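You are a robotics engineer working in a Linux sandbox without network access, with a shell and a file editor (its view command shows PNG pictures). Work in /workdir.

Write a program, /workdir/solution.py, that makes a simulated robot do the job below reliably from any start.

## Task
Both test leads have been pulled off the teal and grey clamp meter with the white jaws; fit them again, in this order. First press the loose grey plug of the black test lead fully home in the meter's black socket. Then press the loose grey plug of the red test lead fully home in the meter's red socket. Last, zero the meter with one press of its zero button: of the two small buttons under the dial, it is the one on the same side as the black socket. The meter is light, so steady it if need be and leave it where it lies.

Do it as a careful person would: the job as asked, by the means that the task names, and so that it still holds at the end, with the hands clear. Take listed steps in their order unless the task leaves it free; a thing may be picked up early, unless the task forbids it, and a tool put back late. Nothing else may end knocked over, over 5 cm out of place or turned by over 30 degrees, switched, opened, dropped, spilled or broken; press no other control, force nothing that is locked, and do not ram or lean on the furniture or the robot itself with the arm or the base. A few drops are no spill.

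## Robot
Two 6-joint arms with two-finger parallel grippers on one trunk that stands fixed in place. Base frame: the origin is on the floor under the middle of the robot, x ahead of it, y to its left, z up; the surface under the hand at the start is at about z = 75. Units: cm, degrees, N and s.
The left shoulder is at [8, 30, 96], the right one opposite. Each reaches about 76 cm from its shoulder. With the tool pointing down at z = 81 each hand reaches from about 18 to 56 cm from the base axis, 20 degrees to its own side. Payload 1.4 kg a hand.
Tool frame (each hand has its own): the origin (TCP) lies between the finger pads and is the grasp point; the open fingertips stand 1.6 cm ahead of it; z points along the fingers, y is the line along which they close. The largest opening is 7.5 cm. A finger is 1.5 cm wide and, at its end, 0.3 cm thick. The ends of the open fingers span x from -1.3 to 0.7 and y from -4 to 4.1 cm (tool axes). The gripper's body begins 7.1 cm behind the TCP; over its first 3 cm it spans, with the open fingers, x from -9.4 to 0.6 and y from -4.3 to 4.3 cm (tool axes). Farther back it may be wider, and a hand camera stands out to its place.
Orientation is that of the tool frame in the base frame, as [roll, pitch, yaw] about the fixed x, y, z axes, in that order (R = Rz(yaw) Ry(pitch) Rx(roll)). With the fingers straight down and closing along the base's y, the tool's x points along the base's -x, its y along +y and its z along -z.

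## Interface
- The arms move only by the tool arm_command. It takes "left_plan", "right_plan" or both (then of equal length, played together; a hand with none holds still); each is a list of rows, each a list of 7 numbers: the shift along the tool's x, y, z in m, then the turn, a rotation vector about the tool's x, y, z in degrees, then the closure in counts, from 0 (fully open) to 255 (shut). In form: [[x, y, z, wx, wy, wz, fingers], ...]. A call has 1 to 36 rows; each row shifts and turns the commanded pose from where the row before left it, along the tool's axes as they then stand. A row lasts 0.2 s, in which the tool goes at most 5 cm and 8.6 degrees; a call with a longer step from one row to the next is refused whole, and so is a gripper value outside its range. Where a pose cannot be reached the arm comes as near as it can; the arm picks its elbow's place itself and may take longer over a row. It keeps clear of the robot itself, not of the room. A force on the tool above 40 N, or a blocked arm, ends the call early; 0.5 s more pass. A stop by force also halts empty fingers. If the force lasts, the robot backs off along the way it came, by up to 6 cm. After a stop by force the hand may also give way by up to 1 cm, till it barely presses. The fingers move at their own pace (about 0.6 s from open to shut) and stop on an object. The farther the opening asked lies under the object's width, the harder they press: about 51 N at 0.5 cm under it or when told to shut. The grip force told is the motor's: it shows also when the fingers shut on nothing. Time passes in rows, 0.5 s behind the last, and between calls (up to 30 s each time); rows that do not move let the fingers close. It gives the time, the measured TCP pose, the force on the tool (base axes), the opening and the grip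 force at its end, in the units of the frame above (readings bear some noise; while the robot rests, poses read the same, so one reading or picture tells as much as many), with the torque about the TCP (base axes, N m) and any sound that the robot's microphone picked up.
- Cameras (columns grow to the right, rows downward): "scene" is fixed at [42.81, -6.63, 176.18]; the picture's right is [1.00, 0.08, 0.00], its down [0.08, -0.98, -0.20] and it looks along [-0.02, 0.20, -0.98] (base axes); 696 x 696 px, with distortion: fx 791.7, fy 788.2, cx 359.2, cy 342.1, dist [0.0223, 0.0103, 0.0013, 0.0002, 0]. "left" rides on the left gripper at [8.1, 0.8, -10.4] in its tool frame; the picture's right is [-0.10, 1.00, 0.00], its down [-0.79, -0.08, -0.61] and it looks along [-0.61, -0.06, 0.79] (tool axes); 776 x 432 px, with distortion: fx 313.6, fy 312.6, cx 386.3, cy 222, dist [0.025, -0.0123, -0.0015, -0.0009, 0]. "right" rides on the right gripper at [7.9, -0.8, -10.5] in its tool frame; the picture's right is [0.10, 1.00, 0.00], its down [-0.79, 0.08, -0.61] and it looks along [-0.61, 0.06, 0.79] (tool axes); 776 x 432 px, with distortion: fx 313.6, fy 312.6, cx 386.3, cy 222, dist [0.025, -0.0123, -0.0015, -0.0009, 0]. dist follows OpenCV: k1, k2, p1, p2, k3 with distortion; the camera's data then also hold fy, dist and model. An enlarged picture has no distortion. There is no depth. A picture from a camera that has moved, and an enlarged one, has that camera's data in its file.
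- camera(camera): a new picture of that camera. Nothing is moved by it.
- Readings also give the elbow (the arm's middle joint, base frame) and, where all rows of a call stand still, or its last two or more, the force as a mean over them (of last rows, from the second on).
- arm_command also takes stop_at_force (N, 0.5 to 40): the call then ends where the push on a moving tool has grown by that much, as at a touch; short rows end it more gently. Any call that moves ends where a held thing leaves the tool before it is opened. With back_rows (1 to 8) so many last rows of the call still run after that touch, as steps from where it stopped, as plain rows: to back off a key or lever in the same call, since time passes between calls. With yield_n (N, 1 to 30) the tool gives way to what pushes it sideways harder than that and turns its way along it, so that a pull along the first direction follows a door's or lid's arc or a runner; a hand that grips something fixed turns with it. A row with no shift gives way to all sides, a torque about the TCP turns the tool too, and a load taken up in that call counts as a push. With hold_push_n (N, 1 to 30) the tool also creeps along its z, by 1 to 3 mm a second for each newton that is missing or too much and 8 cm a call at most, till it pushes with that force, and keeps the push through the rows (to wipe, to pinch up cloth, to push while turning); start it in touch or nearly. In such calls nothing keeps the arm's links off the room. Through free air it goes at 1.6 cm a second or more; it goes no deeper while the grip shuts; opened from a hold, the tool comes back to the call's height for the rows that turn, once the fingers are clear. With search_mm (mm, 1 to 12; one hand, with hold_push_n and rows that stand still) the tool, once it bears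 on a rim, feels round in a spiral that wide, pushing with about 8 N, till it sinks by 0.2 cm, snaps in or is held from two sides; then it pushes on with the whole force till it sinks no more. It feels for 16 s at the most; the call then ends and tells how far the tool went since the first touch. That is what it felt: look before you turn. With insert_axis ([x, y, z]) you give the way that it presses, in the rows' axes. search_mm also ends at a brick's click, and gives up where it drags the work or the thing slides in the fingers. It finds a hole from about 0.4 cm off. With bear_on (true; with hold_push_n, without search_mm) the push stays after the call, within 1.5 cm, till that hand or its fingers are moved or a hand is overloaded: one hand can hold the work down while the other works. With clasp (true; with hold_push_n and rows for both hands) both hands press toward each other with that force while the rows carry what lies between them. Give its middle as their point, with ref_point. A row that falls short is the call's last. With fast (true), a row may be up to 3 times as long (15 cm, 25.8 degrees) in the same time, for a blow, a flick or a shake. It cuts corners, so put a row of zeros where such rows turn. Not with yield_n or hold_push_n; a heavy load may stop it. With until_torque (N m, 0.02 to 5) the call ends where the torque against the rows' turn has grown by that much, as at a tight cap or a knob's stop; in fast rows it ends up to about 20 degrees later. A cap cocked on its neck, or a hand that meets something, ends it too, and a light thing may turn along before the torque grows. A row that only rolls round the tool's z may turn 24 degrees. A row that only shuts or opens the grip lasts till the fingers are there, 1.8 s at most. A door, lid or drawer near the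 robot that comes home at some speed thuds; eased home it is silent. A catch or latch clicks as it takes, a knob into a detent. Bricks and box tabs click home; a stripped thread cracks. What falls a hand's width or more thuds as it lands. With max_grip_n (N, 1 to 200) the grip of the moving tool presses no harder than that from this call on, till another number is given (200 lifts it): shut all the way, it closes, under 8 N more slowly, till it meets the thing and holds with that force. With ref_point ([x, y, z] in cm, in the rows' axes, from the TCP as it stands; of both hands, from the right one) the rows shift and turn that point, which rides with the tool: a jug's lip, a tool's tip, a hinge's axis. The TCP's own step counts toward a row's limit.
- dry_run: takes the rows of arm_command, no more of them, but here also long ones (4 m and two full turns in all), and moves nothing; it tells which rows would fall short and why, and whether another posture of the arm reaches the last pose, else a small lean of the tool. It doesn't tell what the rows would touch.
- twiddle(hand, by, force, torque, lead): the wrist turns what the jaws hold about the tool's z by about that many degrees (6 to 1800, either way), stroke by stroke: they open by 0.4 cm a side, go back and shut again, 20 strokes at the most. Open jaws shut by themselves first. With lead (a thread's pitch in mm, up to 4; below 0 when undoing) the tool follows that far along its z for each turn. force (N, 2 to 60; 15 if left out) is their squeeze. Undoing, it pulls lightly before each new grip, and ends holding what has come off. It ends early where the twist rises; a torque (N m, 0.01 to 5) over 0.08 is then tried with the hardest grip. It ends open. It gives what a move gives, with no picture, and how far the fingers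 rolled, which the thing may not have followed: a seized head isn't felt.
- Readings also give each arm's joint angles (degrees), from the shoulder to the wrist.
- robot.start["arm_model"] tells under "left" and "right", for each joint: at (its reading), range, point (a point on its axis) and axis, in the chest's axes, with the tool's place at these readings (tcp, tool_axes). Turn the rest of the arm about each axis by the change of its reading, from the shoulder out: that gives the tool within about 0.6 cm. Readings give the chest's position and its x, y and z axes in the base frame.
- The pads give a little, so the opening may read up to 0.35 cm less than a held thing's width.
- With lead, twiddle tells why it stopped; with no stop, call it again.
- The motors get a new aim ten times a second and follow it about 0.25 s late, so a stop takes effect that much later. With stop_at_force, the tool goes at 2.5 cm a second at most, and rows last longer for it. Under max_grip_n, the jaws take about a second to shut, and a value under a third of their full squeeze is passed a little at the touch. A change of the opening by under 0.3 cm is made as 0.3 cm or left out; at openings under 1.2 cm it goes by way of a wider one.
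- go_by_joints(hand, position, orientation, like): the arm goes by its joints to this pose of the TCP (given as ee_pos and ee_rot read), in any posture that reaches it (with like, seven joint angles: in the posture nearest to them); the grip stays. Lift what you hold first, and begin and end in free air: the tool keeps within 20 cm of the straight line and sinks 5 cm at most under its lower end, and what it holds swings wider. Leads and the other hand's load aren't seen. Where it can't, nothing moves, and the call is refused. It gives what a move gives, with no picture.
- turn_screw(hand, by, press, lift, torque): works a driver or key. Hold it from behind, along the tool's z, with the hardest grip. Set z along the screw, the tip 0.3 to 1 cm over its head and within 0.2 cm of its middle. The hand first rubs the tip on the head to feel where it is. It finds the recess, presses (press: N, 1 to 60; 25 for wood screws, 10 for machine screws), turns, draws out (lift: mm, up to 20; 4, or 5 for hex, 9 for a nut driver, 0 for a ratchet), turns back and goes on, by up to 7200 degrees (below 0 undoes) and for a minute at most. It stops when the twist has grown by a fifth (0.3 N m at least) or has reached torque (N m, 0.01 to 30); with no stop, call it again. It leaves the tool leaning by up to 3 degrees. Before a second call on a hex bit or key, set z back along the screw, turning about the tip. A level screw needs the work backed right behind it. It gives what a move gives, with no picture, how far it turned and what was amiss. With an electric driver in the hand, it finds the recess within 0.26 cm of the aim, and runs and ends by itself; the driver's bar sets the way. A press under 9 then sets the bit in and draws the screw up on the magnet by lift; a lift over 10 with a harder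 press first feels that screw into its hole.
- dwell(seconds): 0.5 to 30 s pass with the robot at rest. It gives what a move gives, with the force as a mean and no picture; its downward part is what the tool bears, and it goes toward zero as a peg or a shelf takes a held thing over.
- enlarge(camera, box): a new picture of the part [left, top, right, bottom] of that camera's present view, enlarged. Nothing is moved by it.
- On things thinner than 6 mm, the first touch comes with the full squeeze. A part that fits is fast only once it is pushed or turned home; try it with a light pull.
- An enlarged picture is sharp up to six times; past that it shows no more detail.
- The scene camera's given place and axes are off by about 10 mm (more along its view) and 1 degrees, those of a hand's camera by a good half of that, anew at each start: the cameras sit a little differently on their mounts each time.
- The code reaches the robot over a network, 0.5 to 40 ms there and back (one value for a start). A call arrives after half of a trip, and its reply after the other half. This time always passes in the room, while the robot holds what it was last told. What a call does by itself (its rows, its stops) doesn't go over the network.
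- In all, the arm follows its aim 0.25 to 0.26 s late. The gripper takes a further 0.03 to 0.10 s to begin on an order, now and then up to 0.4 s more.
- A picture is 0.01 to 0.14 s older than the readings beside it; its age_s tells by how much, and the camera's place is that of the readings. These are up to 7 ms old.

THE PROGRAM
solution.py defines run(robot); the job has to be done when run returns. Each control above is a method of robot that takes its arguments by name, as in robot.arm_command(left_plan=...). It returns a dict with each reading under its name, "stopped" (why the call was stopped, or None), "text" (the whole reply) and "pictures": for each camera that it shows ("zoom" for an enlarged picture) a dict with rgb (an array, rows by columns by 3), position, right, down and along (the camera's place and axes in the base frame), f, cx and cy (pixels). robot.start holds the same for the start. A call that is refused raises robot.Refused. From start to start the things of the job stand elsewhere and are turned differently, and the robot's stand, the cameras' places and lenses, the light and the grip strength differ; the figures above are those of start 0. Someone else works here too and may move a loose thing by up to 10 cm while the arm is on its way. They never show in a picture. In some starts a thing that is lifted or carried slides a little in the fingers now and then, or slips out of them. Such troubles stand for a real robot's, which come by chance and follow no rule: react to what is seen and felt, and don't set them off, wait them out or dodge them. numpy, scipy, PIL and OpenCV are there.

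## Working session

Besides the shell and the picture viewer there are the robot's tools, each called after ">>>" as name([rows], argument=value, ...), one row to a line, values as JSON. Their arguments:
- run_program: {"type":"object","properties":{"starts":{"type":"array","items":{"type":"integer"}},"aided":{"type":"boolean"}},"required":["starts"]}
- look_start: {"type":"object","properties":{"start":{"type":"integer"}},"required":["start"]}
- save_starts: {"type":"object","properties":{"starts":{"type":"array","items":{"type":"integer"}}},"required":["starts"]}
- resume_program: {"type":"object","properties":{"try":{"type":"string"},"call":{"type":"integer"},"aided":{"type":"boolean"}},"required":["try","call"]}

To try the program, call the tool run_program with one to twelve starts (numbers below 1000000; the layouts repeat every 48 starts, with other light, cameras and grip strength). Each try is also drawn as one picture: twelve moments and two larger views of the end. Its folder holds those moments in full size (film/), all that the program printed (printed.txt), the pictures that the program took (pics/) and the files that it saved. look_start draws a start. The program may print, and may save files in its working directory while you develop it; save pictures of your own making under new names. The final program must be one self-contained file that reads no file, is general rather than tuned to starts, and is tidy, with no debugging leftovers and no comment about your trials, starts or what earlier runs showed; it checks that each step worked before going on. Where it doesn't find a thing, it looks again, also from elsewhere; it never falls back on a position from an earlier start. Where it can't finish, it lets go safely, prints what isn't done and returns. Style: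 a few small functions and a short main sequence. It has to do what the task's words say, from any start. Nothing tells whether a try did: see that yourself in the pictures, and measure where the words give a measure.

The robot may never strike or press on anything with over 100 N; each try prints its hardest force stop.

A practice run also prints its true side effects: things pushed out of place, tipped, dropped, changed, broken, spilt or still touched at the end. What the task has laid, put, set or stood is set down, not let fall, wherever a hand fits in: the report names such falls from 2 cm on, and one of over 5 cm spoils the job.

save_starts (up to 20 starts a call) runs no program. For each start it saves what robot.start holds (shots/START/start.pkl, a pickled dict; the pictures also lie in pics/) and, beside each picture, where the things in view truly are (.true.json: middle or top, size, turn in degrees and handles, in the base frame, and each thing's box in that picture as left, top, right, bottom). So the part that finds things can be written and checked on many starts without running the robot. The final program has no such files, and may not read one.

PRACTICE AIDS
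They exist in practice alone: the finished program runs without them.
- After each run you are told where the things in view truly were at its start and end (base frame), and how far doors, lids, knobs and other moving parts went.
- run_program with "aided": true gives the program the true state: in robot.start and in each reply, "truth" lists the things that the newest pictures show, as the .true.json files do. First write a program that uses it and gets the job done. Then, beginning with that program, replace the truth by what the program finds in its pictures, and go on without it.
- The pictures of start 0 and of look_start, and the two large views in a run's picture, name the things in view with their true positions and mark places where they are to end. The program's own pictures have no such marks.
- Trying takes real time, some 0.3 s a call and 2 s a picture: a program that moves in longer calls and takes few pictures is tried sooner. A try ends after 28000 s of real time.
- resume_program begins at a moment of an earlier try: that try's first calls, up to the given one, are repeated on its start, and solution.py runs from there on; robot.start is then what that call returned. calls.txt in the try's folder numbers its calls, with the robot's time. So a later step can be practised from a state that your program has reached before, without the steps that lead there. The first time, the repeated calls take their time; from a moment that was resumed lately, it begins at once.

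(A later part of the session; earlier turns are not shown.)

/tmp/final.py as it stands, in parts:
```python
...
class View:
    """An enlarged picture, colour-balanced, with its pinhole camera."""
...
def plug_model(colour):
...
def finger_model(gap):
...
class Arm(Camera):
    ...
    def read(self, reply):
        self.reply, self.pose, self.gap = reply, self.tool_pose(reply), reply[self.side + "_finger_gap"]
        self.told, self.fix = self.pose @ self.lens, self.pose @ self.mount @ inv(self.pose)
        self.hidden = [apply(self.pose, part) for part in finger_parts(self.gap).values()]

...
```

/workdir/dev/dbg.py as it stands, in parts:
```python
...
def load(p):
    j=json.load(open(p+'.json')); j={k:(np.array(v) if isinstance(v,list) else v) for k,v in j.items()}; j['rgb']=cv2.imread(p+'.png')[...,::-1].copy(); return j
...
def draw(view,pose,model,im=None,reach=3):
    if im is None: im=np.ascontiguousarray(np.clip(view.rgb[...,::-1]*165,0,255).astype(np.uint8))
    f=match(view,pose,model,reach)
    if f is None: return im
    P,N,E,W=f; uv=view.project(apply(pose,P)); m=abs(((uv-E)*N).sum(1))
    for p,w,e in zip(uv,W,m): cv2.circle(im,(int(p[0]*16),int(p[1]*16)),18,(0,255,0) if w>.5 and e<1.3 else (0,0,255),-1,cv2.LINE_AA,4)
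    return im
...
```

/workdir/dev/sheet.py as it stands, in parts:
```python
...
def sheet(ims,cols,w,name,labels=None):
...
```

```bash
cd /workdir; cat dev/p6_job.py dev/hook.py dev/dbg.py dev/show.py dev/sheet.py
```

```text
# ---------------------------------------------------------------- the job

class Trouble(Exception):
    """A step did not work this time."""


def need(value, trouble):
    if value is None or value is False:
        raise Trouble(trouble)
    return value


class Bench:
    """The cameras, the arms and what is known of the meter."""

    def __init__(self, robot):
        self.scene = Camera(robot, "scene")
        self.arms = {side: Arm(robot, side) for side in SHOULDER}
        self.meter, self.seated = None, {}

    def use(self, side):
        for arm in self.arms.values():
            if arm.side != side:
                arm.park()
        return self.arms.get(side)

    def find(self, thing, busy=None):
        """Search with the scene camera, then with the camera of each free hand."""
        self.use(busy)
        pose = self.scene.hunt(thing, 12)
        if pose is not None:
            eye, lowest = self.scene.told[:3, 3], 0 if thing is THE_METER else pose[2, 3] - apply(pose, thing.corners)[:, 2].min()
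            return frame(eye + (pose[:3, 3] - eye) * (thing.height + lowest - eye[2]) / (pose[2, 3] - eye[2]), pose[:3, :3])
        for arm in self.arms.values():
            if pose is None and arm.side != busy:
                outward = np.sign(SHOULDER[arm.side][1])
                arm.travel(tool((30, 24 * outward, 98), -45 * outward, 5))
                pose = arm.hunt(thing, 8)
                arm.park()
        return need(pose, f"the {thing.name} is not to be seen")

    def seated_parts(self, meter):
        return [apply(meter @ seat, part) for colour, seat in self.seated.items() for part in PLUGS[colour].values()]

    def solids(self):
        return BENCH + meter_solids(self.meter) + [solid for colour, seat in self.seated.items() for solid in plug_solids(colour, self.meter @ seat)]


def home_in(arm, wanted, tolerance, first):
    """Correct the aim until the tool is where its camera wants it; wanted() looks and gives that pose."""
    senses = arm.senses(first)
    arm.settle(arm.aim @ inv(arm.pose) @ first, senses)
    for attempt in range(8):
        goal = wanted()
        tip = apply(goal, TIP) - apply(arm.pose, TIP)
        if np.hypot(*tip[:2]) < tolerance * (1 + attempt / 6) and abs(tip[2]) < 0.3 and degrees_between(goal, arm.pose) < 2.5:
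            return tip
        arm.settle(arm.aim @ inv(arm.pose) @ goal, senses)
    raise Trouble("the hand does not come to its place")


def approach(bench, colour):
    """Bring a hand over the plug, choosing the grasp anew from what its camera shows."""
    plug, arm = bench.find(THE_PLUG[colour]), None
    for _ in range(4):
        def effort(grasp):
            return grasp.cost + (3 if arm is None or grasp.side != arm.side else degrees_between(plug @ grasp.righting @ grasp.tool, arm.pose) / 50)

        grasp = need(min(grasps(colour, plug, bench.meter, bench.seated, bench.solids()), key=effort, default=None), "no hand can take the plug")
        over = plug @ grasp.righting @ frame(HOVER * Z) @ grasp.tool
        if arm is bench.arms[grasp.side] and degrees_between(over, arm.pose) < 25:
            break
        arm = bench.use(grasp.side)
        arm.opening = grasp.opening
        arm.travel(over)
        arm.calibrate()
        plug = need(arm.recognise(THE_PLUG[colour], plug, 4.5), "the plug is not where it was")
    return arm, plug, grasp


def in_hand(arm, colour, held, least=0.5):
    """Where the plug sits in the fingers, from a picture."""
    need(arm.gap > 0.7, "the plug is not in the fingers")
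    view = arm.look(apply(arm.pose @ held, THE_PLUG[colour].corners), 1.0)
    guesses = [arm.pose @ held @ frame(offset) for offset in (0 * X, 0.4 * X, -0.4 * X, 0.4 * Z, -0.4 * Z)]
    pose, share, _ = best_fit(view, THE_PLUG[colour].model, guesses, (0.4, 0.3, 0.2, 0.1, 0.05, 0.03), slack=(0.5, 0.1, 0.5, 2, 10, 3), prior=guesses[0])
    return inv(arm.pose) @ pose if share > least else held


def pick(bench, colour):
    arm, plug, grasp = approach(bench, colour)
    above = grasp.righting @ frame(2.3 * Z) @ grasp.tool

    def wanted():
        nonlocal plug
        plug = need(arm.follow(THE_PLUG[colour], plug), "the plug is not where it was")
        return plug @ above

    arm.opening = grasp.opening
    rest = home_in(arm, wanted, 0.15, plug @ above)
    up = (plug @ grasp.righting)[:3, 2]
    arm.slide(shifted(arm.aim, rest - 2.3 * up), 0.6)
    arm.grip(0)
    need(0.75 < arm.gap < 1.25, "the fingers did not shut on the plug alone")
    arm.slide(shifted(arm.aim, (HOVER + 1) * Z))
    return arm, in_hand(arm, colour, inv(grasp.tool))


def carry(bench, arm, colour, held):
    """Bring the held plug over its socket; gives how it is to be seated and how it is held."""
    seat = None
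    for _ in range(5):
        cost, better = choose_seat(arm.side, colour, held, bench.meter, bench.seated)
        need(bool(cost < HOPELESS), "the socket is out of reach with this grasp")
        if seat is not None and degrees_between(seat, better) < 20:
            return better, held
        seat = better
        arm.travel(bench.meter @ seat @ frame(4 * Z) @ inv(held), 3.0)
        held = in_hand(arm, colour, held)
        covers = bench.seated_parts(bench.meter) + [apply(arm.pose @ held, part) for part in PLUGS[colour].values()]
        meter = arm.recognise(THE_METER, bench.meter, 4.5, covers)
        if meter is None:
            meter, seat = bench.find(THE_METER, arm.side), None
        bench.meter = meter
    return need(seat, "the meter is not where it was"), held


def insert(bench, arm, colour, seat, held):
    """Line the plug up with its socket and push until it snaps home."""
    def offset():
        need(arm.gap > 0.7, "the plug is not in the fingers")
        covers = bench.seated_parts(bench.meter) + [apply(arm.pose @ held, part) for part in PLUGS[colour].values()]
        bench.meter = need(arm.follow(THE_METER, bench.meter, covers), "the meter is not where it was")
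        return (inv(bench.meter @ seat) @ arm.pose @ held)[:3, 3]

    def over(height):
        return bench.meter @ seat @ frame(height * Z) @ inv(held)

    def wanted(height):
        offset()
        return over(height)

    for _ in range(3):
        home_in(arm, lambda: wanted(1.6), 0.4, over(1.6))
        held = in_hand(arm, colour, held, 0.7)
        rest = home_in(arm, lambda: wanted(0.5), 0.07, over(0.5))
        arm.slide(shifted(arm.aim, rest - 1.0 * Z), 0.2)
        if np.hypot(*offset()[:2]) < 0.25 and arm.press(held[:3, 3], (8, 14, 18, 22, 26, 30), "snap"):
            return
        arm.slide(shifted(arm.aim, 1.6 * Z), 0.5)
    raise Trouble("the plug does not snap home")


def withdraw(arm, height=HOVER):
    arm.slide(shifted(arm.aim, height * Z), 1.0)


def fit_plug(bench, colour):
    arm, held = pick(bench, colour)
    seat, held = carry(bench, arm, colour, held)
    insert(bench, arm, colour, seat, held)
    arm.grip(1.7)
    withdraw(arm, 4)
    bench.seated[colour] = seat
    bench.meter = need(arm.follow(THE_METER, bench.meter, bench.seated_parts(bench.meter)), "the meter is not where it was")
    arm.follow(THE_PLUG[colour], bench.meter @ seat)
    withdraw(arm, 4)


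def zero_meter(bench):
    _, side, pose = choose_press(bench.meter, bench.seated)
    arm = bench.use(side)
    arm.opening = 3.0 if arm.mount_share < 0.9 else 0
    arm.travel(bench.meter @ frame(HOVER * Z) @ pose)
    arm.calibrate()
    arm.opening = 0
    bench.meter = need(arm.recognise(THE_METER, bench.meter, 4.5, bench.seated_parts(bench.meter)), "the meter is not where it was")
    _, _, pose = choose_press(bench.meter, bench.seated, [side])
    arm.travel(bench.meter @ frame(4 * Z) @ pose)

    def wanted(height):
        bench.meter = need(arm.follow(THE_METER, bench.meter, bench.seated_parts(bench.meter)), "the meter is not where it was")
        return bench.meter @ frame(height * Z) @ pose

    home_in(arm, lambda: wanted(2), 0.5, wanted(2))
    rest = home_in(arm, lambda: wanted(0.8), 0.1, bench.meter @ frame(0.8 * Z) @ pose)
    arm.slide(shifted(arm.aim, rest - 1.2 * Z), 0.2)
    wanted(0)
    arm.press(TIP, (3, 5, 7, 9))
    withdraw(arm)


def run(robot):
    bench = Bench(robot)
    bench.meter = bench.find(THE_METER)
    for colour in PLUGS:
        fit_plug(bench, colour)
    zero_meter(bench)
    bench.use(None)


# ================= development hook
import pickle as _pickle, time as _time, traceback as _tb
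np.set_printoptions(precision=2, suppress=True, linewidth=200)
_LOG=[]; _TXT=[]; _S={'t':0,'n':0,'view':None}
def _say(*a): _TXT.append(f"{_S['n']:3d} {_S['t']:5.1f} "+' '.join(str(x) for x in a))
def _pp(T): return f"{T[:3,3]} z{T[:3,2]} h{bearing(T[:3,0]):.0f}"
class _Robot:
    def __init__(s,r): s.r=r; s.start=r.start; s.Refused=r.Refused
    def __getattr__(s,name):
        def call(**k):
            rep=getattr(s.r,name)(**k); _S['n']+=1; _S['t']=rep.get('time_s',_S['t']); _S['reply']=rep
            if rep.get('stopped'): _say('STOPPED',rep['stopped'])
            if rep.get('heard'): _say('HEARD',rep['heard'])
            return rep
        return call
def _wrap(owner,name,after):
    f=owner[name] if isinstance(owner,dict) else getattr(owner,name)
    def g(*a,**k):
        try: r=f(*a,**k)
        except Trouble as e: _say('TROUBLE in',name,e); raise
        after(r,*a,**k); return r
    if isinstance(owner,dict): owner[name]=g
    else: setattr(owner,name,g)
def _look(v,cam,*a):
    p=dict(_S['reply']['pictures']['zoom']); p['rgb']=cv2.imencode('.jpg',p['rgb'],[1,93])[1]
    v.log=dict(tag='view',n=_S['n'],cam=cam.name,pic=p,cast=cam.cast,fix=cam.fix,hidden=v.hidden,pose=getattr(cam,'pose',None),gap=getattr(cam,'gap',None),fits=[]); _LOG.append(v.log)
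def _kind(model):
    return 'meter' if model is meter_model else next((c for c in PLUGS if THE_PLUG[c].model is model),'finger')
def _best(r,view,model,guesses,*a,**k):
    view.log['hidden']=view.hidden; view.log['fits'].append((_kind(model),r[0],float(r[1]),float(r[2]),guesses[0]))
    _say(' fit',view.log['cam'],_kind(model),_pp(r[0]),f'{r[1]:.2f} {r[2]:.0f} moved',r[0][:3,3]-guesses[0][:3,3])
def _search(r,view,thing,place,turns,radius,d): _say(' search',thing.name,place,radius,f'{r[0][0]:.2f}',r[0][1][:3,3])
def _play(r,arm,poses):
    _say('  move',arm.side[0],len(poses),arm.pose[:3,3],'lag',arm.aim[:3,3]-arm.pose[:3,3],'F',np.array(arm.reply[arm.side+'_force']),'gap',arm.gap,f'lee{leeway(arm.side,arm.aim):.0f}')
    _LOG.append(dict(tag='move',n=_S['n'],side=arm.side,aim=arm.aim,pose=arm.pose))
_G=globals()
_wrap(Camera,'look',_look); _wrap(_G,'best_fit',_best); _wrap(_G,'search',_search); _wrap(Arm,'play',_play)
_wrap(Arm,'calibrate',lambda r,arm:_say('mount',arm.side,arm.mount[:3,3],arm.mount_share))
_wrap(Arm,'press',lambda r,*a:_say('PRESS',r))
_wrap(_G,'approach',lambda r,*a:_say('APPROACH',r[0].side,_pp(r[1]),f'cost {r[2].cost:.1f} flip {int(r[2].tool[0,0]>0)} tilt {angle(r[2].tool[:3,2],-Z):.0f} right {degrees_between(r[2].righting,np.eye(4)):.0f}'))
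_wrap(_G,'in_hand',lambda r,arm,c,held,*a:_say('HELD change',(inv(held)@r)[:3,3],turn_of((inv(held)@r)[:3,:3])))
_wrap(_G,'carry',lambda r,*a:_say('CARRY yaw',round(bearing(r[0][:3,0]))))
_home_in=home_in
def home_in(arm,wanted,*a,**k):
    def w():
        g=wanted(); _say(' ERR',apply(g,TIP)-apply(arm.pose,TIP),f'{degrees_between(g,arm.pose):.1f}'); return g
    return _home_in(arm,w,*a,**k)
for _n in ('pick','insert','fit_plug','zero_meter'): _wrap(_G,_n,lambda r,*a,_n=_n:_say('DONE',_n))
_run=run
def run(robot):
    try: _run(_Robot(robot))
    except Exception: _say(_tb.format_exc()); print(_tb.format_exc()[-300:])
    finally:
        _pickle.dump(_LOG,open('log.pkl','wb')); open('log.txt','w').write('\n'.join(_TXT)+'\n')
import pickle,json,time,sys,glob
for n in ('p1_geom','p2_shapes','p3_vision','p4_arm','p5_plan','sheet'): exec(open(f'/workdir/dev/{n}.py').read())
np.set_printoptions(precision=2, suppress=True, linewidth=170)
def load(p):
    j=json.load(open(p+'.json')); j={k:(np.array(v) if isinstance(v,list) else v) for k,v in j.items()}; j['rgb']=cv2.imread(p+'.png')[...,::-1].copy(); return j
def undist(p):
    K=np.array([[p['f'],0,p['cx']],[0,p['fy'],p['cy']],[0,0,1]]); K2=K.copy(); K2[1,1]=p['f']
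    q=dict(p); q['rgb']=cv2.undistort(p['rgb'],K,np.array(p['dist']),None,K2); return q
def pose_of(r,hand): return frame(r[hand+'_ee_pos'],Rotation.from_euler('xyz',r[hand+'_ee_rot'],degrees=True).as_matrix())
def draw(view,pose,model,im=None,reach=3):
    if im is None: im=np.ascontiguousarray(np.clip(view.rgb[...,::-1]*165,0,255).astype(np.uint8))
    f=match(view,pose,model,reach)
    if f is None: return im
    P,N,E,W=f; uv=view.project(apply(pose,P)); m=abs(((uv-E)*N).sum(1))
    for p,w,e in zip(uv,W,m): cv2.circle(im,(int(p[0]*16),int(p[1]*16)),18,(0,255,0) if w>.5 and e<1.3 else (0,0,255),-1,cv2.LINE_AA,4)
    return im
def attitudes(yaws,rolls,pitches): return [turn(y*Z)@turn(p*Y)@turn(r*X) for y in yaws for r in rolls for p in pitches]
def bundle(items,params,free,make,model_of,install,reaches=(5,4,3,2.5,2.5),dof=6,prior=None,sig=None):
    """items: [view,pose,key]; make(params,key)->parts; install(params) sets globals"""
    from scipy.sparse import lil_matrix
    p0=dict(params)
    for reach in reaches:
        install(params); D=[]
        for v,pose,key in items:
            TRACE.clear(); f=match(v,pose,model_of(key),reach); D.append((f,list(TRACE)))
        def res(x,raw=False):
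            p=dict(params); p.update(zip(free,x[:len(free)])); out=[]; cache={}
            for i,((v,pose,key),(f,tr)) in enumerate(zip(items,D)):
                if key not in cache: cache[key]=make(p,key)
                parts=cache[key]; s=np.zeros(6); s[:dof]=x[len(free)+dof*i:len(free)+dof*i+dof]
                P=np.vstack([parts[n][a]*(1-w)+parts[n][b]*w for n,a,b,w in tr])
                m=((v.project(apply(pose@frame(s[:3],turn(s[3:]*10)),P))-f[2])*f[1]).sum(1)
                out.append(m[f[3]>.5] if raw else np.sqrt(f[3]*np.log1p((m/max(reach/4,.5))**2))*np.sign(m))
            if not raw: out.append([(p[k]-p0[k])/(sig or {}).get(k,0.3) for k in free])
            return np.concatenate(out)
        x0=np.r_[[params[k] for k in free],np.zeros(dof*len(items))]
        r=least_squares(res,x0,method='lm',max_nfev=15*len(x0))
        x=r.x; e=res(x,True); params.update(zip(free,map(float,x[:len(free)])))
        for i,it in enumerate(items):
            s=np.zeros(6); s[:dof]=x[len(free)+dof*i:len(free)+dof*i+dof]; it[1]=it[1]@frame(s[:3],turn(s[3:]*10))
    install(params)
    sd=np.sqrt(np.diag(np.linalg.pinv(r.jac.T@r.jac)))[:len(free)]
    print('median miss',np.median(abs(e)),{k:(round(params[k],3),round(float(s),3)) for k,s in zip(free,sd)})
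    return params
exec(open('/workdir/dev/dbg.py').read())
def getview(l):
    v=View(l['pic'],l['cast'],l['fix'])
    if l['side']!='scene' and not np.allclose(l['fix'],np.eye(4)): v.hidden=[v.hull(l['pose'],p)[1] for p in finger_parts(l['gap']).values()]
    return v
def views(run): return [l for l in pickle.load(open(glob.glob(f'/workdir/runs/{run}*/log.pkl')[0],'rb')) if l['tag']=='view']
if __name__=='__main__' and len(sys.argv)>1:
    V=views(sys.argv[1]); idx=[int(a) for a in sys.argv[2:]] or range(len(V)); ims=[]
    for i in idx:
        l=V[i]; v=getview(l); im=np.ascontiguousarray(l['pic']['rgb'][...,::-1])
        if 'fit' in l: draw(v,l['fit'],meter_model if l['obj']=='meter' else plug_model(l['obj']),im)
        ims.append(im)
    sheet(ims,3,560,'a',list(idx))
import pickle,sys,cv2,numpy as np
def sheet(ims,cols,w,name,labels=None):
    t=[]
    for i,im in enumerate(ims):
        h=int(w*0.56) if ims[0].shape[0]!=ims[0].shape[1] else w
        s=min(w/im.shape[1],h/im.shape[0]); x=cv2.resize(im,None,fx=s,fy=s,interpolation=cv2.INTER_AREA)
        c=np.zeros((h,w,3),np.uint8); c[:x.shape[0],:x.shape[1]]=x[:h,:w]
        if labels: cv2.putText(c,str(labels[i]),(4,16),0,0.55,(0,0,255),2)
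        t.append(c)
    while len(t)%cols: t.append(np.zeros_like(t[0]))
    cv2.imwrite(f'/workdir/viz/{name}.png',np.vstack([np.hstack(t[i:i+cols]) for i in range(0,len(t),cols)]))
```

```bash
cd /workdir; cat > dev/show.py <<'EOF'
exec(open('/workdir/dev/dbg.py').read())
def getview(l):
    p=dict(l['pic']); p['rgb']=cv2.imdecode(p['rgb'],1)
    v=View(p,l['cast'],l['fix']); v.hidden=list(l['hidden']); v.raw=p['rgb']
    return v
def logof(run): return pickle.load(open(glob.glob(f'/workdir/runs/{run}/log.pkl')[0],'rb'))
def views(run): return {l['n']:l for l in logof(run) if l['tag']=='view'}
def picture(l,marks=True):
    v=getview(l); im=np.ascontiguousarray(v.raw[...,::-1])
    if marks:
        for kind,pose,*_ in l['fits']:
            draw(v,pose,meter_model if kind=='meter' else finger_model(l['gap']) if kind=='finger' else plug_model(kind),im)
        for h in v.hidden: cv2.polylines(im,[np.round(h).astype(np.int32)],True,(255,200,0),1)
    return im
if __name__=='__main__' and len(sys.argv)>1:
    raw='-r' in sys.argv; args=[a for a in sys.argv[1:] if a!='-r']; ims=[]; labs=[]
    for a in args:
        if not a.isdigit(): run=a; V=views(a); continue
        n=min(V,key=lambda k:abs(k-int(a))); ims.append(picture(V[n],not raw)); labs.append(f'{run} {n}')
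    c=2 if len(ims)<=4 else 3
    sheet(ims,c,776 if c==2 else 600,'a',labs)
EOF
cat runs/010_start4/log.txt | cut -c1-170
```

```text
  1   2.3   move l 8 [25.3  45.08 94.12] lag [-0.3  -0.08 -0.12] F [5.2 2.  1.2] gap 7.51 lee20
  2   4.4   move r 8 [ 25.19 -45.25  94.04] lag [-0.19  0.25 -0.04] F [ 2.5 -1.3  1.3] gap 7.51 lee20
  3   4.4  search meter [ 31.  -24.   78.1] 12.5 0.34 [ 33.63 -18.44  78.1 ]
  4   4.4  search meter [31.   0.  78.1] 12.5 0.29 [25.93 -0.87 78.1 ]
  5   4.4  search meter [31.  24.  78.1] 12.5 0.24 [17.44 27.05 78.1 ]
  6   4.4  search meter [ 55.  -24.   78.1] 12.5 0.38 [ 48.63 -30.21  78.1 ]
  7   4.4  search meter [55.   0.  78.1] 12.5 0.72 [47.44  0.75 78.1 ]
  8   4.4  search meter [55.  24.  78.1] 12.5 0.26 [69.5  16.43 78.1 ]
  9   4.4  search meter [47.44  0.75 78.1 ] 2.5 0.85 [47.36  0.61 78.1 ]
  9   4.4  fit scene meter [47.46  0.61 77.86] z[0.02 0.01 1.  ] h-6 0.95 416 moved [ 0.01 -0.14 -0.24]
 10   4.4  search black plug [ 31. -24.  75.] 12.5 1.01 [ 34.   -19.37  75.  ]
 11   4.4  search black plug [31.  0. 75.] 12.5 1.10 [34.88 11.05 75.  ]
 12   4.4  search black plug [31. 24. 75.] 12.5 0.74 [33.04 12.   75.  ]
 13   4.4  search black plug [ 55. -24.  75.] 12.5 1.01 [ 44.38 -17.25  75.  ]
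 14   4.4  search black plug [55.  0. 75.] 12.5 0.85 [58.43  3.37 75.  ]
 15   4.4  search black plug [55. 24. 75.] 12.5 0.87 [71.27 16.26 75.  ]
 16   4.4  search black plug [34.88 11.05 75.  ] 2.5 1.32 [35.34 10.11 75.  ]
 16   4.4  fit scene black [35.41 10.34 74.88] z[-0.08 -0.04  1.  ] h-132 0.97 155 moved [ 0.54 -0.71 -0.12]
 17  17.4   move l 13 [34.67  9.98 83.65] lag [-0.06 -0.12 -0.19] F [0.  1.5 1.1] gap 2.61 lee28
 18  17.4  fit left finger [35.42 10.59 82.82] z[ 0.25  0.22 -0.94] h-131 0.94 210 moved [ 0.75  0.61 -0.83]
 18  17.4 mount left [ 0.62  0.11 -1.11] 0.9375
 19  17.4  search black plug [35.39 10.31 75.03] 4.5 1.22 [34.97 12.36 75.03]
 19  17.4  fit left black [35.1  12.26 74.94] z[-0.01 -0.05  1.  ] h-134 0.99 107 moved [-0.29  1.95 -0.09]
 19  17.4 APPROACH left [35.1  12.26 74.94] z[-0.01 -0.05  1.  ] h-134 cost 0.0 flip 1 tilt 15 right 0
 20  22.7   move l 8 [35.   11.53 79.95] lag [-0.09  0.31 -0.41] F [-0.7 -0.7  1. ] gap 2.61 lee34
 21  22.7  fit left black [35.23 12.2  74.95] z[-0.03 -0.05  1.  ] h-134 0.94 119 moved [ 0.13 -0.06  0.01]
 21  22.7  ERR [ 0.02  0.34 -0.24] 0.4
 22  24.8   move l 7 [35.05 11.96 79.66] lag [-0.12  0.22 -0.35] F [-0.7 -0.7  1.7] gap 2.61 lee34
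 23  24.8  fit left black [35.23 12.2  74.94] z[-0.03 -0.05  1.  ] h-134 0.93 121 moved [-0.   -0.   -0.01]
 23  24.8  ERR [-0.04 -0.1   0.04] 0.2
 24  26.4   move l 4 [35.08 11.89 77.52] lag [-0.13  0.31 -0.46] F [-0.3  0.1  1.9] gap 2.61 lee34
 25  27.7   move l 3 [35.13 11.87 77.5 ] lag [-0.18  0.33 -0.44] F [-0.6 -0.5  1.6] gap 0.97 lee34
 26  29.2   move l 5 [34.57 12.13 83.52] lag [0.38 0.07 0.54] F [-0.5  0.8 -1.8] gap 0.97 lee34
 27  29.2  fit left black [34.75 12.39 80.9 ] z[-0.01 -0.07  1.  ] h-134 0.94 62 moved [ 0.07  0.01 -0.15]
 27  29.2 HELD change [-0.05  0.05 -0.15] [0.14 0.3  0.4 ]
 27  29.2 DONE pick
 28  32.7   move l 12 [47.48  1.97 85.05] lag [-0.04 -0.23 -0.13] F [-11.3   8.8  -1.7] gap 0.97 lee12
 29  32.7  fit left black [46.93  2.09 82.85] z[ 0.08 -0.01  1.  ] h169 0.68 41 moved [-0.67  0.22  0.43]
 29  32.7 HELD change [ 0.71 -0.08  0.43] [-0.28 -3.97  0.22]
 30  32.7  search meter [47.39  0.59 78.1 ] 4.5 0.67 [47.42  2.73 78.1 ]
 30  32.7  fit left meter [47.4   2.61 78.13] z[ 0.04 -0.03  1.  ] h-8 0.88 287 moved [0.01 2.02 0.03]
 30  32.7 CARRY yaw 180
 31  36.4   move l 7 [47.93  2.7  82.36] lag [ 0.12  0.44 -0.33] F [ 0.7 -1.2  0.8] gap 0.97 lee15
 32  36.4  fit left meter [47.51  2.64 78.06] z[ 0.04 -0.04  1.  ] h-8 0.92 226 moved [ 0.12  0.03 -0.08]
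 32  36.4  ERR [ 0.27  0.71 -0.26] 1.9
 33  38.6   move l 8 [48.2   3.44 82.42] lag [ 0.11  0.37 -0.63] F [-1.6  0.8  0.4] gap 0.97 lee15
 34  38.6  fit left meter [47.52  2.65 78.06] z[ 0.04 -0.04  1.  ] h-8 0.88 214 moved [0.   0.02 0.  ]
 34  38.6  ERR [ 0.   -0.04 -0.32] 0.3
 35  41.0   move l 8 [48.2   3.46 82.02] lag [ 0.12  0.31 -0.55] F [-3.8  2.6  0.8] gap 0.97 lee15
 36  41.0  fit left meter [47.48  2.63 78.06] z[ 0.04 -0.04  1.  ] h-8 0.87 192 moved [-0.04 -0.02  0.  ]
 36  41.0  ERR [-0.03 -0.1   0.09] 0.3
 37  41.0  fit left black [48.27  3.51 79.51] z[-0.01 -0.03  1.  ] h172 0.82 51 moved [ 0.54 -0.13 -0.3 ]
 37  41.0 HELD change [-0.57  0.07 -0.27] [ 0.7   3.19 -0.36]
 38  43.9   move l 8 [47.79  3.43 81.38] lag [ 0.04  0.38 -0.63] F [0.2 0.4 1.1] gap 0.97 lee13
 39  43.9  fit left meter [47.48  2.61 78.14] z[ 0.05 -0.04  1.  ] h-8 0.90 157 moved [-0.   -0.02  0.08]
 39  43.9  ERR [-0.07  0.05 -0.  ] 0.3
 40  46.2   move l 8 [47.6   3.54 81.16] lag [ 0.16  0.32 -0.41] F [-3.   1.3  0.1] gap 0.97 lee13
 41  46.2  fit left meter [47.45  2.58 78.16] z[ 0.04 -0.04  1.  ] h-8 0.92 150 moved [-0.02 -0.03  0.02]
 41  46.2  ERR [ 0.1  -0.11  0.24] 0.4
 42  48.5   move l 8 [47.69  3.39 81.31] lag [ 0.17  0.36 -0.32] F [ 1.  -1.7  0.7] gap 0.97 lee13
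 43  48.5  fit left meter [47.52  2.68 78.14] z[ 0.05 -0.04  1.  ] h-8 0.89 150 moved [ 0.07  0.11 -0.02]
 43  48.5  ERR [0.07 0.17 0.07] 0.8
 44  50.9   move l 8 [47.82  3.52 81.4 ] lag [ 0.12  0.39 -0.33] F [-4.5  2.   0.8] gap 0.97 lee13
 45  50.9  fit left meter [47.53  2.7  78.15] z[ 0.05 -0.04  1.  ] h-8 0.90 159 moved [0.01 0.01 0.01]
 45  50.9  ERR [-0.04  0.04 -0.01] 0.4
 46  52.8   move l 6 [47.85  3.54 80.9 ] lag [ 0.05  0.41 -0.85] F [-0.2 -1.5  3.3] gap 0.97 lee14
 47  52.8  fit left meter [47.53  2.67 78.1 ] z[ 0.04 -0.04  1.  ] h-8 0.91 151 moved [ 0.   -0.03 -0.05]
 48  54.8   move l 6 [47.79  3.53 80.83] lag [-1.39  0.84 -2.84] F [-0.9  1.1  8.1] gap 0.97 lee14
 49  56.5   move l 6 [47.74  3.49 80.74] lag [-2.53  1.56 -4.84] F [-0.4  0.5 13.2] gap 0.97 lee14
 50  57.9 HEARD snap
 50  57.9   move l 4 [47.63  3.46 80.41] lag [-3.26  2.08 -5.85] F [ 0.1  0.3 16.6] gap 0.97 lee15
 51  60.0   move l 8 [47.62  3.42 80.78] lag [0.23 0.12 0.12] F [-6.9  3.5  0.1] gap 0.97 lee13
 51  60.0 PRESS True
 51  60.0 DONE insert
 52  61.4   move l 3 [47.66  3.45 80.81] lag [0.19 0.09 0.09] F [-4.7  1.9 -0.7] gap 1.67 lee13
 53  62.7   move l 4 [47.69  3.53 84.2 ] lag [0.16 0.01 0.7 ] F [ 5.6 -4.9 -0.9] gap 1.67 lee10
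 54  62.7  fit left meter [47.48  2.77 78.28] z[ 0.05 -0.04  1.  ] h-9 0.91 229 moved [-0.05  0.1   0.18]
 55  62.7  fit left black [47.64  3.74 78.39] z[ 0.03 -0.04  1.  ] h172 0.68 91 moved [-0.    0.   -0.12]
 56  62.7  search black plug [47.64  3.74 78.51] 3.5 0.74 [48.67  5.6  78.51]
 56  62.7  fit left black [47.66  3.73 78.36] z[ 0.03 -0.04  1.  ] h172 0.63 84 moved [ 0.02 -0.   -0.16]
 57  66.7   move l 4 [47.69  3.48 88.16] lag [0.16 0.06 0.74] F [-2.4  2.  -2.6] gap 1.67 lee5
 57  66.7 DONE fit_plug
 58  70.4   move l 16 [25.07 44.75 94.08] lag [-0.07  0.25 -0.08] F [5.5 1.8 3.1] gap 1.67 lee20
 59  70.4  search red plug [ 31. -24.  75.] 12.5 0.99 [ 30.4  -19.21  75.  ]
 60  70.4  search red plug [31.  0. 75.] 12.5 1.09 [29.21 -3.77 75.  ]
 61  70.4  search red plug [31. 24. 75.] 12.5 0.59 [26.68 24.12 75.  ]
 62  70.4  search red plug [ 55. -24.  75.] 12.5 0.81 [ 42.1  -19.66  75.  ]
 63  70.4  search red plug [55.  0. 75.] 12.5 0.88 [68.73  0.28 75.  ]
 64  70.4  search red plug [55. 24. 75.] 12.5 0.71 [67.64 18.2  75.  ]
 65  70.4  search red plug [29.21 -3.77 75.  ] 2.5 1.13 [29.24 -3.77 75.  ]
 65  70.4  fit scene red [29.17 -3.98 74.93] z[0.07 0.3  0.95] h21 0.97 182 moved [-0.04 -0.2  -0.07]
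 66  81.0   move l 16 [30.05 -2.39 83.29] lag [-0.07 -0.39 -0.37] F [-3.5  5.2 -0.5] gap 2.88 lee31
 66  81.0 mount left [ 0.62  0.11 -1.11] 0.9375
 67  81.0  search red plug [29.15 -3.98 75.09] 4.5 1.25 [29.25 -1.81 75.09]
 67  81.0  fit left red [29.04 -1.85 75.17] z[0.12 0.25 0.96] h19 0.95 159 moved [-0.11  2.13  0.09]
 67  81.0 APPROACH left [29.04 -1.85 75.17] z[0.12 0.25 0.96] h19 cost 3.0 flip 0 tilt 20 right 0
 68  85.7   move l 8 [29.32 -1.5  79.48] lag [-0.07  0.25 -0.51] F [-0.8  0.5  0.8] gap 2.57 lee39
 69  85.7  fit left red [29.16 -1.99 74.97] z[0.11 0.24 0.96] h20 0.90 139 moved [ 0.12 -0.14 -0.2 ]
 69  85.7  ERR [ 0.07  0.48 -0.34] 0.9
 70  87.8   move l 7 [29.31 -1.15 79.17] lag [ 0.02  0.36 -0.53] F [-1.  -0.3  1.4] gap 2.57 lee39
 71  87.8  fit left red [29.2  -1.99 74.96] z[0.11 0.24 0.96] h20 0.89 137 moved [ 0.04  0.   -0.02]
 71  87.8  ERR [ 0.12  0.12 -0.04] 0.3
 72  89.3   move l 4 [29.28 -1.41 76.95] lag [-0.08  0.18 -0.57] F [ 0.1 -0.8  3.2] gap 2.57 lee39
 73  90.7   move l 3 [29.39 -1.49 76.94] lag [-0.19  0.26 -0.56] F [-1.3  1.4  1.8] gap 0.97 lee39
 74  92.2   move l 5 [28.97 -0.98 82.87] lag [ 0.23 -0.25  0.51] F [ 1.1 -0.8 -3.1] gap 0.97 lee37
 75  92.2  fit left red [28.64 -1.52 80.86] z[0.13 0.24 0.96] h20 0.87 72 moved [-0.32 -0.18 -0.05]
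 75  92.2 HELD change [-0.34 -0.04 -0.13] [-0.42  0.22  0.09]
 75  92.2 DONE pick
 76  97.7   move l 21 [47.5   1.16 84.97] lag [ 0.13  0.1  -0.43] F [ 4.2 -3.6  0.7] gap 0.97 lee10
 77  97.7  fit left red [47.42  1.36 82.85] z[ 0.04 -0.04  1.  ] h-86 0.83 64 moved [ 0.04  0.04 -0.03]
 77  97.7 HELD change [-0.04  0.04 -0.02] [ 0.36 -0.12  0.5 ]
 78  97.7  search meter [47.48  2.77 78.28] 4.5 0.64 [48.01  3.14 78.28]
 78  97.7  fit left meter [47.9   2.63 77.96] z[ 0.02 -0.03  1.  ] h-9 0.82 340 moved [ 0.41 -0.13 -0.33]
 78  97.7 CARRY yaw -78
 79 101.4   move l 8 [47.83  1.01 82.26] lag [ 0.09  0.28 -0.84] F [-0.5 -1.5  2.4] gap 0.97 lee13
 80 101.4  fit left meter [47.97  2.56 78.02] z[ 0.02 -0.04  1.  ] h-8 0.77 221 moved [ 0.07 -0.07  0.06]
 80 101.4  ERR [ 0.03  0.13 -0.36] 1.3
 81 103.8   move l 8 [47.95  1.31 81.47] lag [-0.01  0.08 -0.41] F [-5.7  3.2 -0.7] gap 0.97 lee13
 82 103.8  fit left meter [47.95  2.53 78.03] z[ 0.02 -0.04  1.  ] h-8 0.74 215 moved [-0.02 -0.03  0.01]
 83 103.8  search meter [47.97  2.56 78.02] 3.5 0.59 [48.19  2.88 78.02]
 83 103.8  fit left meter [47.95  2.52 78.03] z[ 0.02 -0.03  1.  ] h-9 0.78 294 moved [-0.01 -0.04  0.01]
 83 103.8  ERR [-0.1  -0.25  0.44] 0.7
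 84 107.9   move l 8 [47.78  1.06 81.84] lag [ 0.06  0.1  -0.34] F [ 0.5 -0.3  0.7] gap 0.97 lee12
 85 107.9  fit left meter [47.93  2.5  78.05] z[ 0.02 -0.04  1.  ] h-8 0.76 222 moved [-0.02 -0.02  0.02]
 85 107.9  ERR [ 0.04 -0.01  0.09] 0.4
 86 107.9  fit left red [47.8   1.23 79.76] z[ 0.02 -0.04  1.  ] h-87 0.82 60 moved [ 0.06 -0.02  0.04]
 86 107.9 HELD change [0.02 0.06 0.04] [ 0.24  0.08 -0.15]
 87 110.7   move l 7 [47.68  1.05 80.95] lag [ 0.13  0.16 -0.49] F [ 1.4 -1.   1.4] gap 0.97 lee13
 88 110.7  fit left meter [47.93  2.47 78.05] z[ 0.02 -0.04  1.  ] h-8 0.74 216 moved [ 0.   -0.03  0.  ]
 89 110.7  search meter [47.93  2.5  78.05] 3.5 0.60 [48.01  2.56 78.05]
 89 110.7  fit left meter [47.93  2.48 78.04] z[ 0.02 -0.04  1.  ] h-9 0.79 299 moved [-0.   -0.02 -0.01]
 89 110.7  ERR [ 0.07  0.04 -0.16] 0.4
 90 114.5   move l 8 [47.83  0.94 81.09] lag [ 0.06  0.31 -0.79] F [-0.4  0.2  1.4] gap 0.95 lee13
 91 114.5  fit left meter [47.96  2.54 78.03] z[ 0.02 -0.04  1.  ] h-8 0.73 213 moved [ 0.03  0.06 -0.01]
 92 114.5  search meter [47.93  2.48 78.04] 3.5 0.62 [48.02  2.59 78.04]
 92 114.5  fit left meter [47.97  2.53 78.02] z[ 0.02 -0.04  1.  ] h-9 0.80 303 moved [ 0.04  0.04 -0.02]
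 92 114.5  ERR [-0.05  0.2  -0.33] 0.6
 93 118.7   move l 8 [47.75  1.19 80.53] lag [ 0.1   0.25 -0.56] F [-5.2  2.7 -0.1] gap 0.95 lee13
 94 118.7  fit left meter [47.82  2.47 78.02] z[ 0.02 -0.04  1.  ] h-8 0.73 214 moved [-0.14 -0.05  0.  ]
 95 118.7  search meter [47.97  2.53 78.02] 3.5 0.60 [47.89  2.52 78.02]
 95 118.7  fit left meter [47.82  2.48 78.02] z[ 0.02 -0.04  1.  ] h-8 0.78 293 moved [-0.14 -0.05  0.  ]
 95 118.7  ERR [-0.09 -0.11  0.24] 0.3
 96 122.6   move l 8 [47.5   1.15 80.45] lag [ 0.25  0.19 -0.24] F [-1.8  1.2 -0.2] gap 0.95 lee13
 97 122.6  fit left meter [47.82  2.46 78.04] z[ 0.02 -0.04  1.  ] h-8 0.73 211 moved [-0.   -0.02  0.01]
 98 122.6  search meter [47.82  2.48 78.02] 3.5 0.60 [47.79  2.44 78.02]
 98 122.6  fit left meter [47.83  2.46 78.03] z[ 0.02 -0.04  1.  ] h-8 0.79 297 moved [ 0.   -0.02  0.01]
 98 122.6  ERR [ 0.17 -0.08  0.32] 0.8
 99 126.4   move l 8 [47.79  1.1  81.19] lag [ 0.11  0.16 -0.66] F [ 0.8 -1.   1.3] gap 0.95 lee13
100 126.4  fit left meter [47.82  2.5  78.02] z[ 0.02 -0.04  1.  ] h-8 0.74 217 moved [-0.01  0.04 -0.01]
101 126.4  search meter [47.83  2.46 78.03] 3.5 0.62 [47.92  2.48 78.03]
101 126.4  fit left meter [47.82  2.49 78.01] z[ 0.02 -0.04  1.  ] h-8 0.79 298 moved [-0.    0.03 -0.02]
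101 126.4  ERR [-0.16  0.   -0.44] 0.7
102 130.2   move l 8 [47.69  0.99 80.74] lag [ 0.08  0.27 -0.65] F [-4.3  3.6  0.8] gap 0.95 lee13
103 130.2  fit left meter [47.81  2.47 78.02] z[ 0.02 -0.04  1.  ] h-8 0.75 215 moved [-0.01 -0.02  0.01]
104 130.2  search meter [47.82  2.49 78.01] 3.5 0.60 [47.95  2.52 78.01]
104 130.2  fit left meter [47.82  2.47 78.01] z[ 0.02 -0.04  1.  ] h-9 0.78 297 moved [-0.01 -0.02  0.01]
104 130.2  ERR [-0.04  0.08  0.02] 0.2
105 133.2   move l 5 [47.75  1.04 80.37] lag [-0.03  0.31 -1.26] F [ 4.1 -2.3  5.5] gap 0.95 lee14
106 133.2  fit left meter [47.81  2.31 78.  ] z[ 0.02 -0.04  1.  ] h-7 0.74 210 moved [-0.   -0.16 -0.01]
107 133.2  search meter [47.82  2.47 78.01] 3.5 0.58 [47.86  2.37 78.01]
107 133.2  fit left meter [47.82  2.29 77.99] z[ 0.02 -0.04  1.  ] h-8 0.79 293 moved [ 0.   -0.18 -0.02]
108 136.8   move l 6 [47.68  1.03 80.3 ] lag [-1.55  1.26 -3.03] F [-3.7  1.8  6.7] gap 0.95 lee14
109 138.6   move l 6 [47.67  1.12 80.21] lag [-2.87  2.19 -5.12] F [ 0.  -0.3 12.2] gap 0.95 lee14
110 140.1 HEARD snap
110 140.1   move l 5 [47.56  1.16 80.05] lag [-3.69  2.86 -6.34] F [-2.6  1.2 16.4] gap 0.95 lee14
111 142.5   move l 9 [47.76  1.   80.35] lag [-0.01  0.04  0.02] F [-3.   0.4 -0.5] gap 0.97 lee13
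111 142.5 PRESS True
111 142.5 DONE insert
112 143.8   move l 3 [47.76  0.99 80.35] lag [-0.01  0.05  0.02] F [-0.7  0.3 -0.1] gap 1.67 lee13
113 145.2   move l 4 [47.55  1.07 83.45] lag [ 0.2  -0.03  0.92] F [-2.2  1.5 -2.1] gap 1.67 lee10
114 145.2  fit left meter [47.76  2.24 78.01] z[ 0.01 -0.03  1.  ] h-7 0.76 225 moved [-0.05 -0.05  0.01]
115 145.2  fit left red [47.61  1.16 78.26] z[ 0.02 -0.03  1.  ] h-87 0.77 125 moved [0.01 0.12 0.09]
116 147.0   move l 4 [47.69  1.14 87.53] lag [ 0.06 -0.1   0.84] F [-8.5  4.2 -2.3] gap 1.67 lee6
116 147.0 DONE fit_plug
117 151.5   move l 18 [25.22 44.85 94.23] lag [-0.22  0.15 -0.23] F [2.1 0.4 0.3] gap 1.67 lee20
118 155.7   move r 18 [51.59  2.54 86.04] lag [-0.14  0.   -0.33] F [-6.3 -4.1 -0.9] gap 3.01 lee10
119 155.7  fit right finger [51.9   3.41 85.3 ] z[ 0.15  0.49 -0.86] h-108 0.90 200 moved [ 0.31  0.87 -0.74]
119 155.7 mount right [ 0.42  0.04 -1.11] 0.8987054
120 155.7  search meter [47.76  2.24 78.01] 4.5 0.57 [47.03  2.76 78.01]
120 155.7  fit right meter [46.88  1.79 78.34] z[0.04 0.01 1.  ] h-8 0.67 291 moved [-0.89 -0.45  0.33]
121 160.3   move r 3 [51.13  2.6  84.85] lag [-0.42 -0.27 -0.93] F [-0.2 -1.5  0.6] gap 0.0 lee10
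122 160.3  fit right meter [46.87  1.78 78.32] z[0.05 0.   1.  ] h-8 0.73 200 moved [-0.01 -0.01 -0.02]
123 160.3  search meter [46.88  1.79 78.34] 3.5 0.59 [47.07  1.61 78.34]
123 160.3  fit right meter [46.86  1.76 78.33] z[0.04 0.01 1.  ] h-8 0.79 284 moved [-0.02 -0.02 -0.01]
124 164.3   move r 8 [50.38  1.91 81.52] lag [-0.26  0.05 -0.52] F [-4.9 -4.4  0.2] gap 0.0 lee13
125 164.3  fit right meter [47.03  1.85 78.32] z[0.04 0.   1.  ] h-8 0.67 171 moved [ 0.17  0.09 -0.  ]
126 164.3  search meter [46.86  1.76 78.33] 3.5 0.55 [47.21  1.42 78.33]
126 164.3  fit right meter [47.03  1.83 78.33] z[0.04 0.01 1.  ] h-8 0.70 224 moved [0.17 0.06 0.  ]
126 164.3  ERR [0.4  0.47 0.4 ] 1.5
127 168.1   move r 8 [50.71  2.34 81.81] lag [-0.21  0.05 -0.41] F [2.4 1.4 1.3] gap 0.0 lee12
128 168.1  fit right meter [47.03  1.83 78.31] z[0.04 0.   1.  ] h-8 0.69 177 moved [ 0.    0.   -0.02]
129 168.1  search meter [47.03  1.83 78.33] 3.5 0.57 [47.16  1.81 78.33]
129 168.1  fit right meter [47.03  1.8  78.32] z[0.04 0.   1.  ] h-8 0.72 236 moved [ 0.   -0.03 -0.01]
129 168.1  ERR [ 0.05 -0.03  0.1 ] 0.2
130 171.8   move r 7 [50.82  2.28 81.14] lag [-0.32  0.07 -0.84] F [-2.3 -2.5  1.6] gap 0.0 lee13
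131 171.8  fit right meter [47.04  1.85 78.3 ] z[0.05 0.   1.  ] h-8 0.68 168 moved [ 0.01  0.05 -0.02]
132 171.8  search meter [47.03  1.8  78.32] 3.5 0.54 [47.09  1.36 78.32]
132 171.8  fit right meter [47.04  1.84 78.31] z[0.04 0.   1.  ] h-8 0.71 222 moved [ 0.01  0.04 -0.01]
132 171.8  ERR [-0.11  0.05 -0.44] 0.6
133 175.6   move r 8 [50.83  2.4  80.86] lag [-0.43  0.01 -0.99] F [ 0.8 -0.1  2.7] gap 0.0 lee13
134 175.6  fit right meter [47.02  1.9  78.31] z[0.04 0.   1.  ] h-8 0.69 168 moved [-0.02  0.05  0.  ]
135 175.6  search meter [47.04  1.84 78.31] 3.5 0.54 [47.12  1.4  78.31]
135 175.6  fit right meter [47.02  1.86 78.32] z[0.04 0.   1.  ] h-8 0.71 221 moved [-0.02  0.02  0.01]
135 175.6  ERR [-0.13 -0.04 -0.15] 0.2
136 179.7   move r 8 [50.45  2.26 80.13] lag [-0.18  0.11 -0.41] F [3.  1.  1.5] gap 0.0 lee13
137 179.7  fit right meter [47.07  1.87 78.34] z[0.05 0.   1.  ] h-8 0.54 118 moved [0.05 0.   0.01]
138 179.7  search meter [47.02  1.86 78.32] 3.5 0.52 [47.15  1.55 78.32]
138 179.7  fit right meter [47.07  1.87 78.33] z[0.04 0.   1.  ] h-8 0.61 170 moved [0.05 0.   0.01]
138 179.7  ERR [0.31 0.12 0.6 ] 0.5
139 183.5   move r 8 [50.68  2.27 80.86] lag [-0.1   0.21 -0.55] F [-5.3 -2.7  0.3] gap 0.0 lee12
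140 183.5  fit right meter [47.02  1.89 78.31] z[0.04 0.   1.  ] h-8 0.65 160 moved [-0.05  0.03 -0.03]
141 183.5  search meter [47.07  1.87 78.33] 3.5 0.54 [47.14  1.42 78.33]
141 183.5  fit right meter [47.02  1.87 78.31] z[0.04 0.   1.  ] h-8 0.69 215 moved [-0.05  0.01 -0.02]
141 183.5  ERR [ 0.02  0.11 -0.15] 0.3
142 187.5   move r 7 [50.89  2.53 80.  ] lag [-0.29  0.06 -1.04] F [-4.2 -2.9  0.9] gap 0.0 lee13
143 187.5  fit right meter [47.04  1.9  78.3 ] z[0.05 0.   1.  ] h-8 0.58 128 moved [ 0.03  0.03 -0.02]
144 187.5  search meter [47.02  1.87 78.31] 3.5 0.50 [47.19  1.29 78.31]
144 187.5  fit right meter [47.04  1.89 78.29] z[0.04 0.   1.  ] h-8 0.62 173 moved [ 0.02  0.02 -0.02]
145 190.6 HEARD click
145 190.6   move r 4 [50.92  2.46 79.92] lag [-0.94 -0.75 -1.51] F [2.3 0.8 3.3] gap 0.0 lee13
146 192.0   move r 4 [50.89  2.44 79.86] lag [-1.55 -1.3  -2.47] F [-2.4 -0.9  4.4] gap 0.0 lee13
147 193.3   move r 4 [50.87  2.41 79.81] lag [-2.18 -1.84 -3.41] F [-0.8 -0.3  6.5] gap 0.0 lee13
148 194.7   move r 4 [50.85  2.36 79.75] lag [-2.83 -2.38 -4.3 ] F [-0.3  0.   8.8] gap 0.0 lee14
149 196.4   move r 6 [50.91  2.5  80.09] lag [-0.02  0.03 -0.09] F [-5.2 -2.9 -0.2] gap 0.0 lee13
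149 196.4 PRESS False
150 198.2   move r 6 [50.78  2.32 84.74] lag [0.11 0.21 1.26] F [-0.2  0.5 -1.3] gap 0.0 lee9
150 198.2 DONE zero_meter
151 202.3   move r 18 [ 25.27 -44.81  93.94] lag [-0.27 -0.19  0.06] F [ 4.4 -1.8  1.9] gap 0.0 lee20
```

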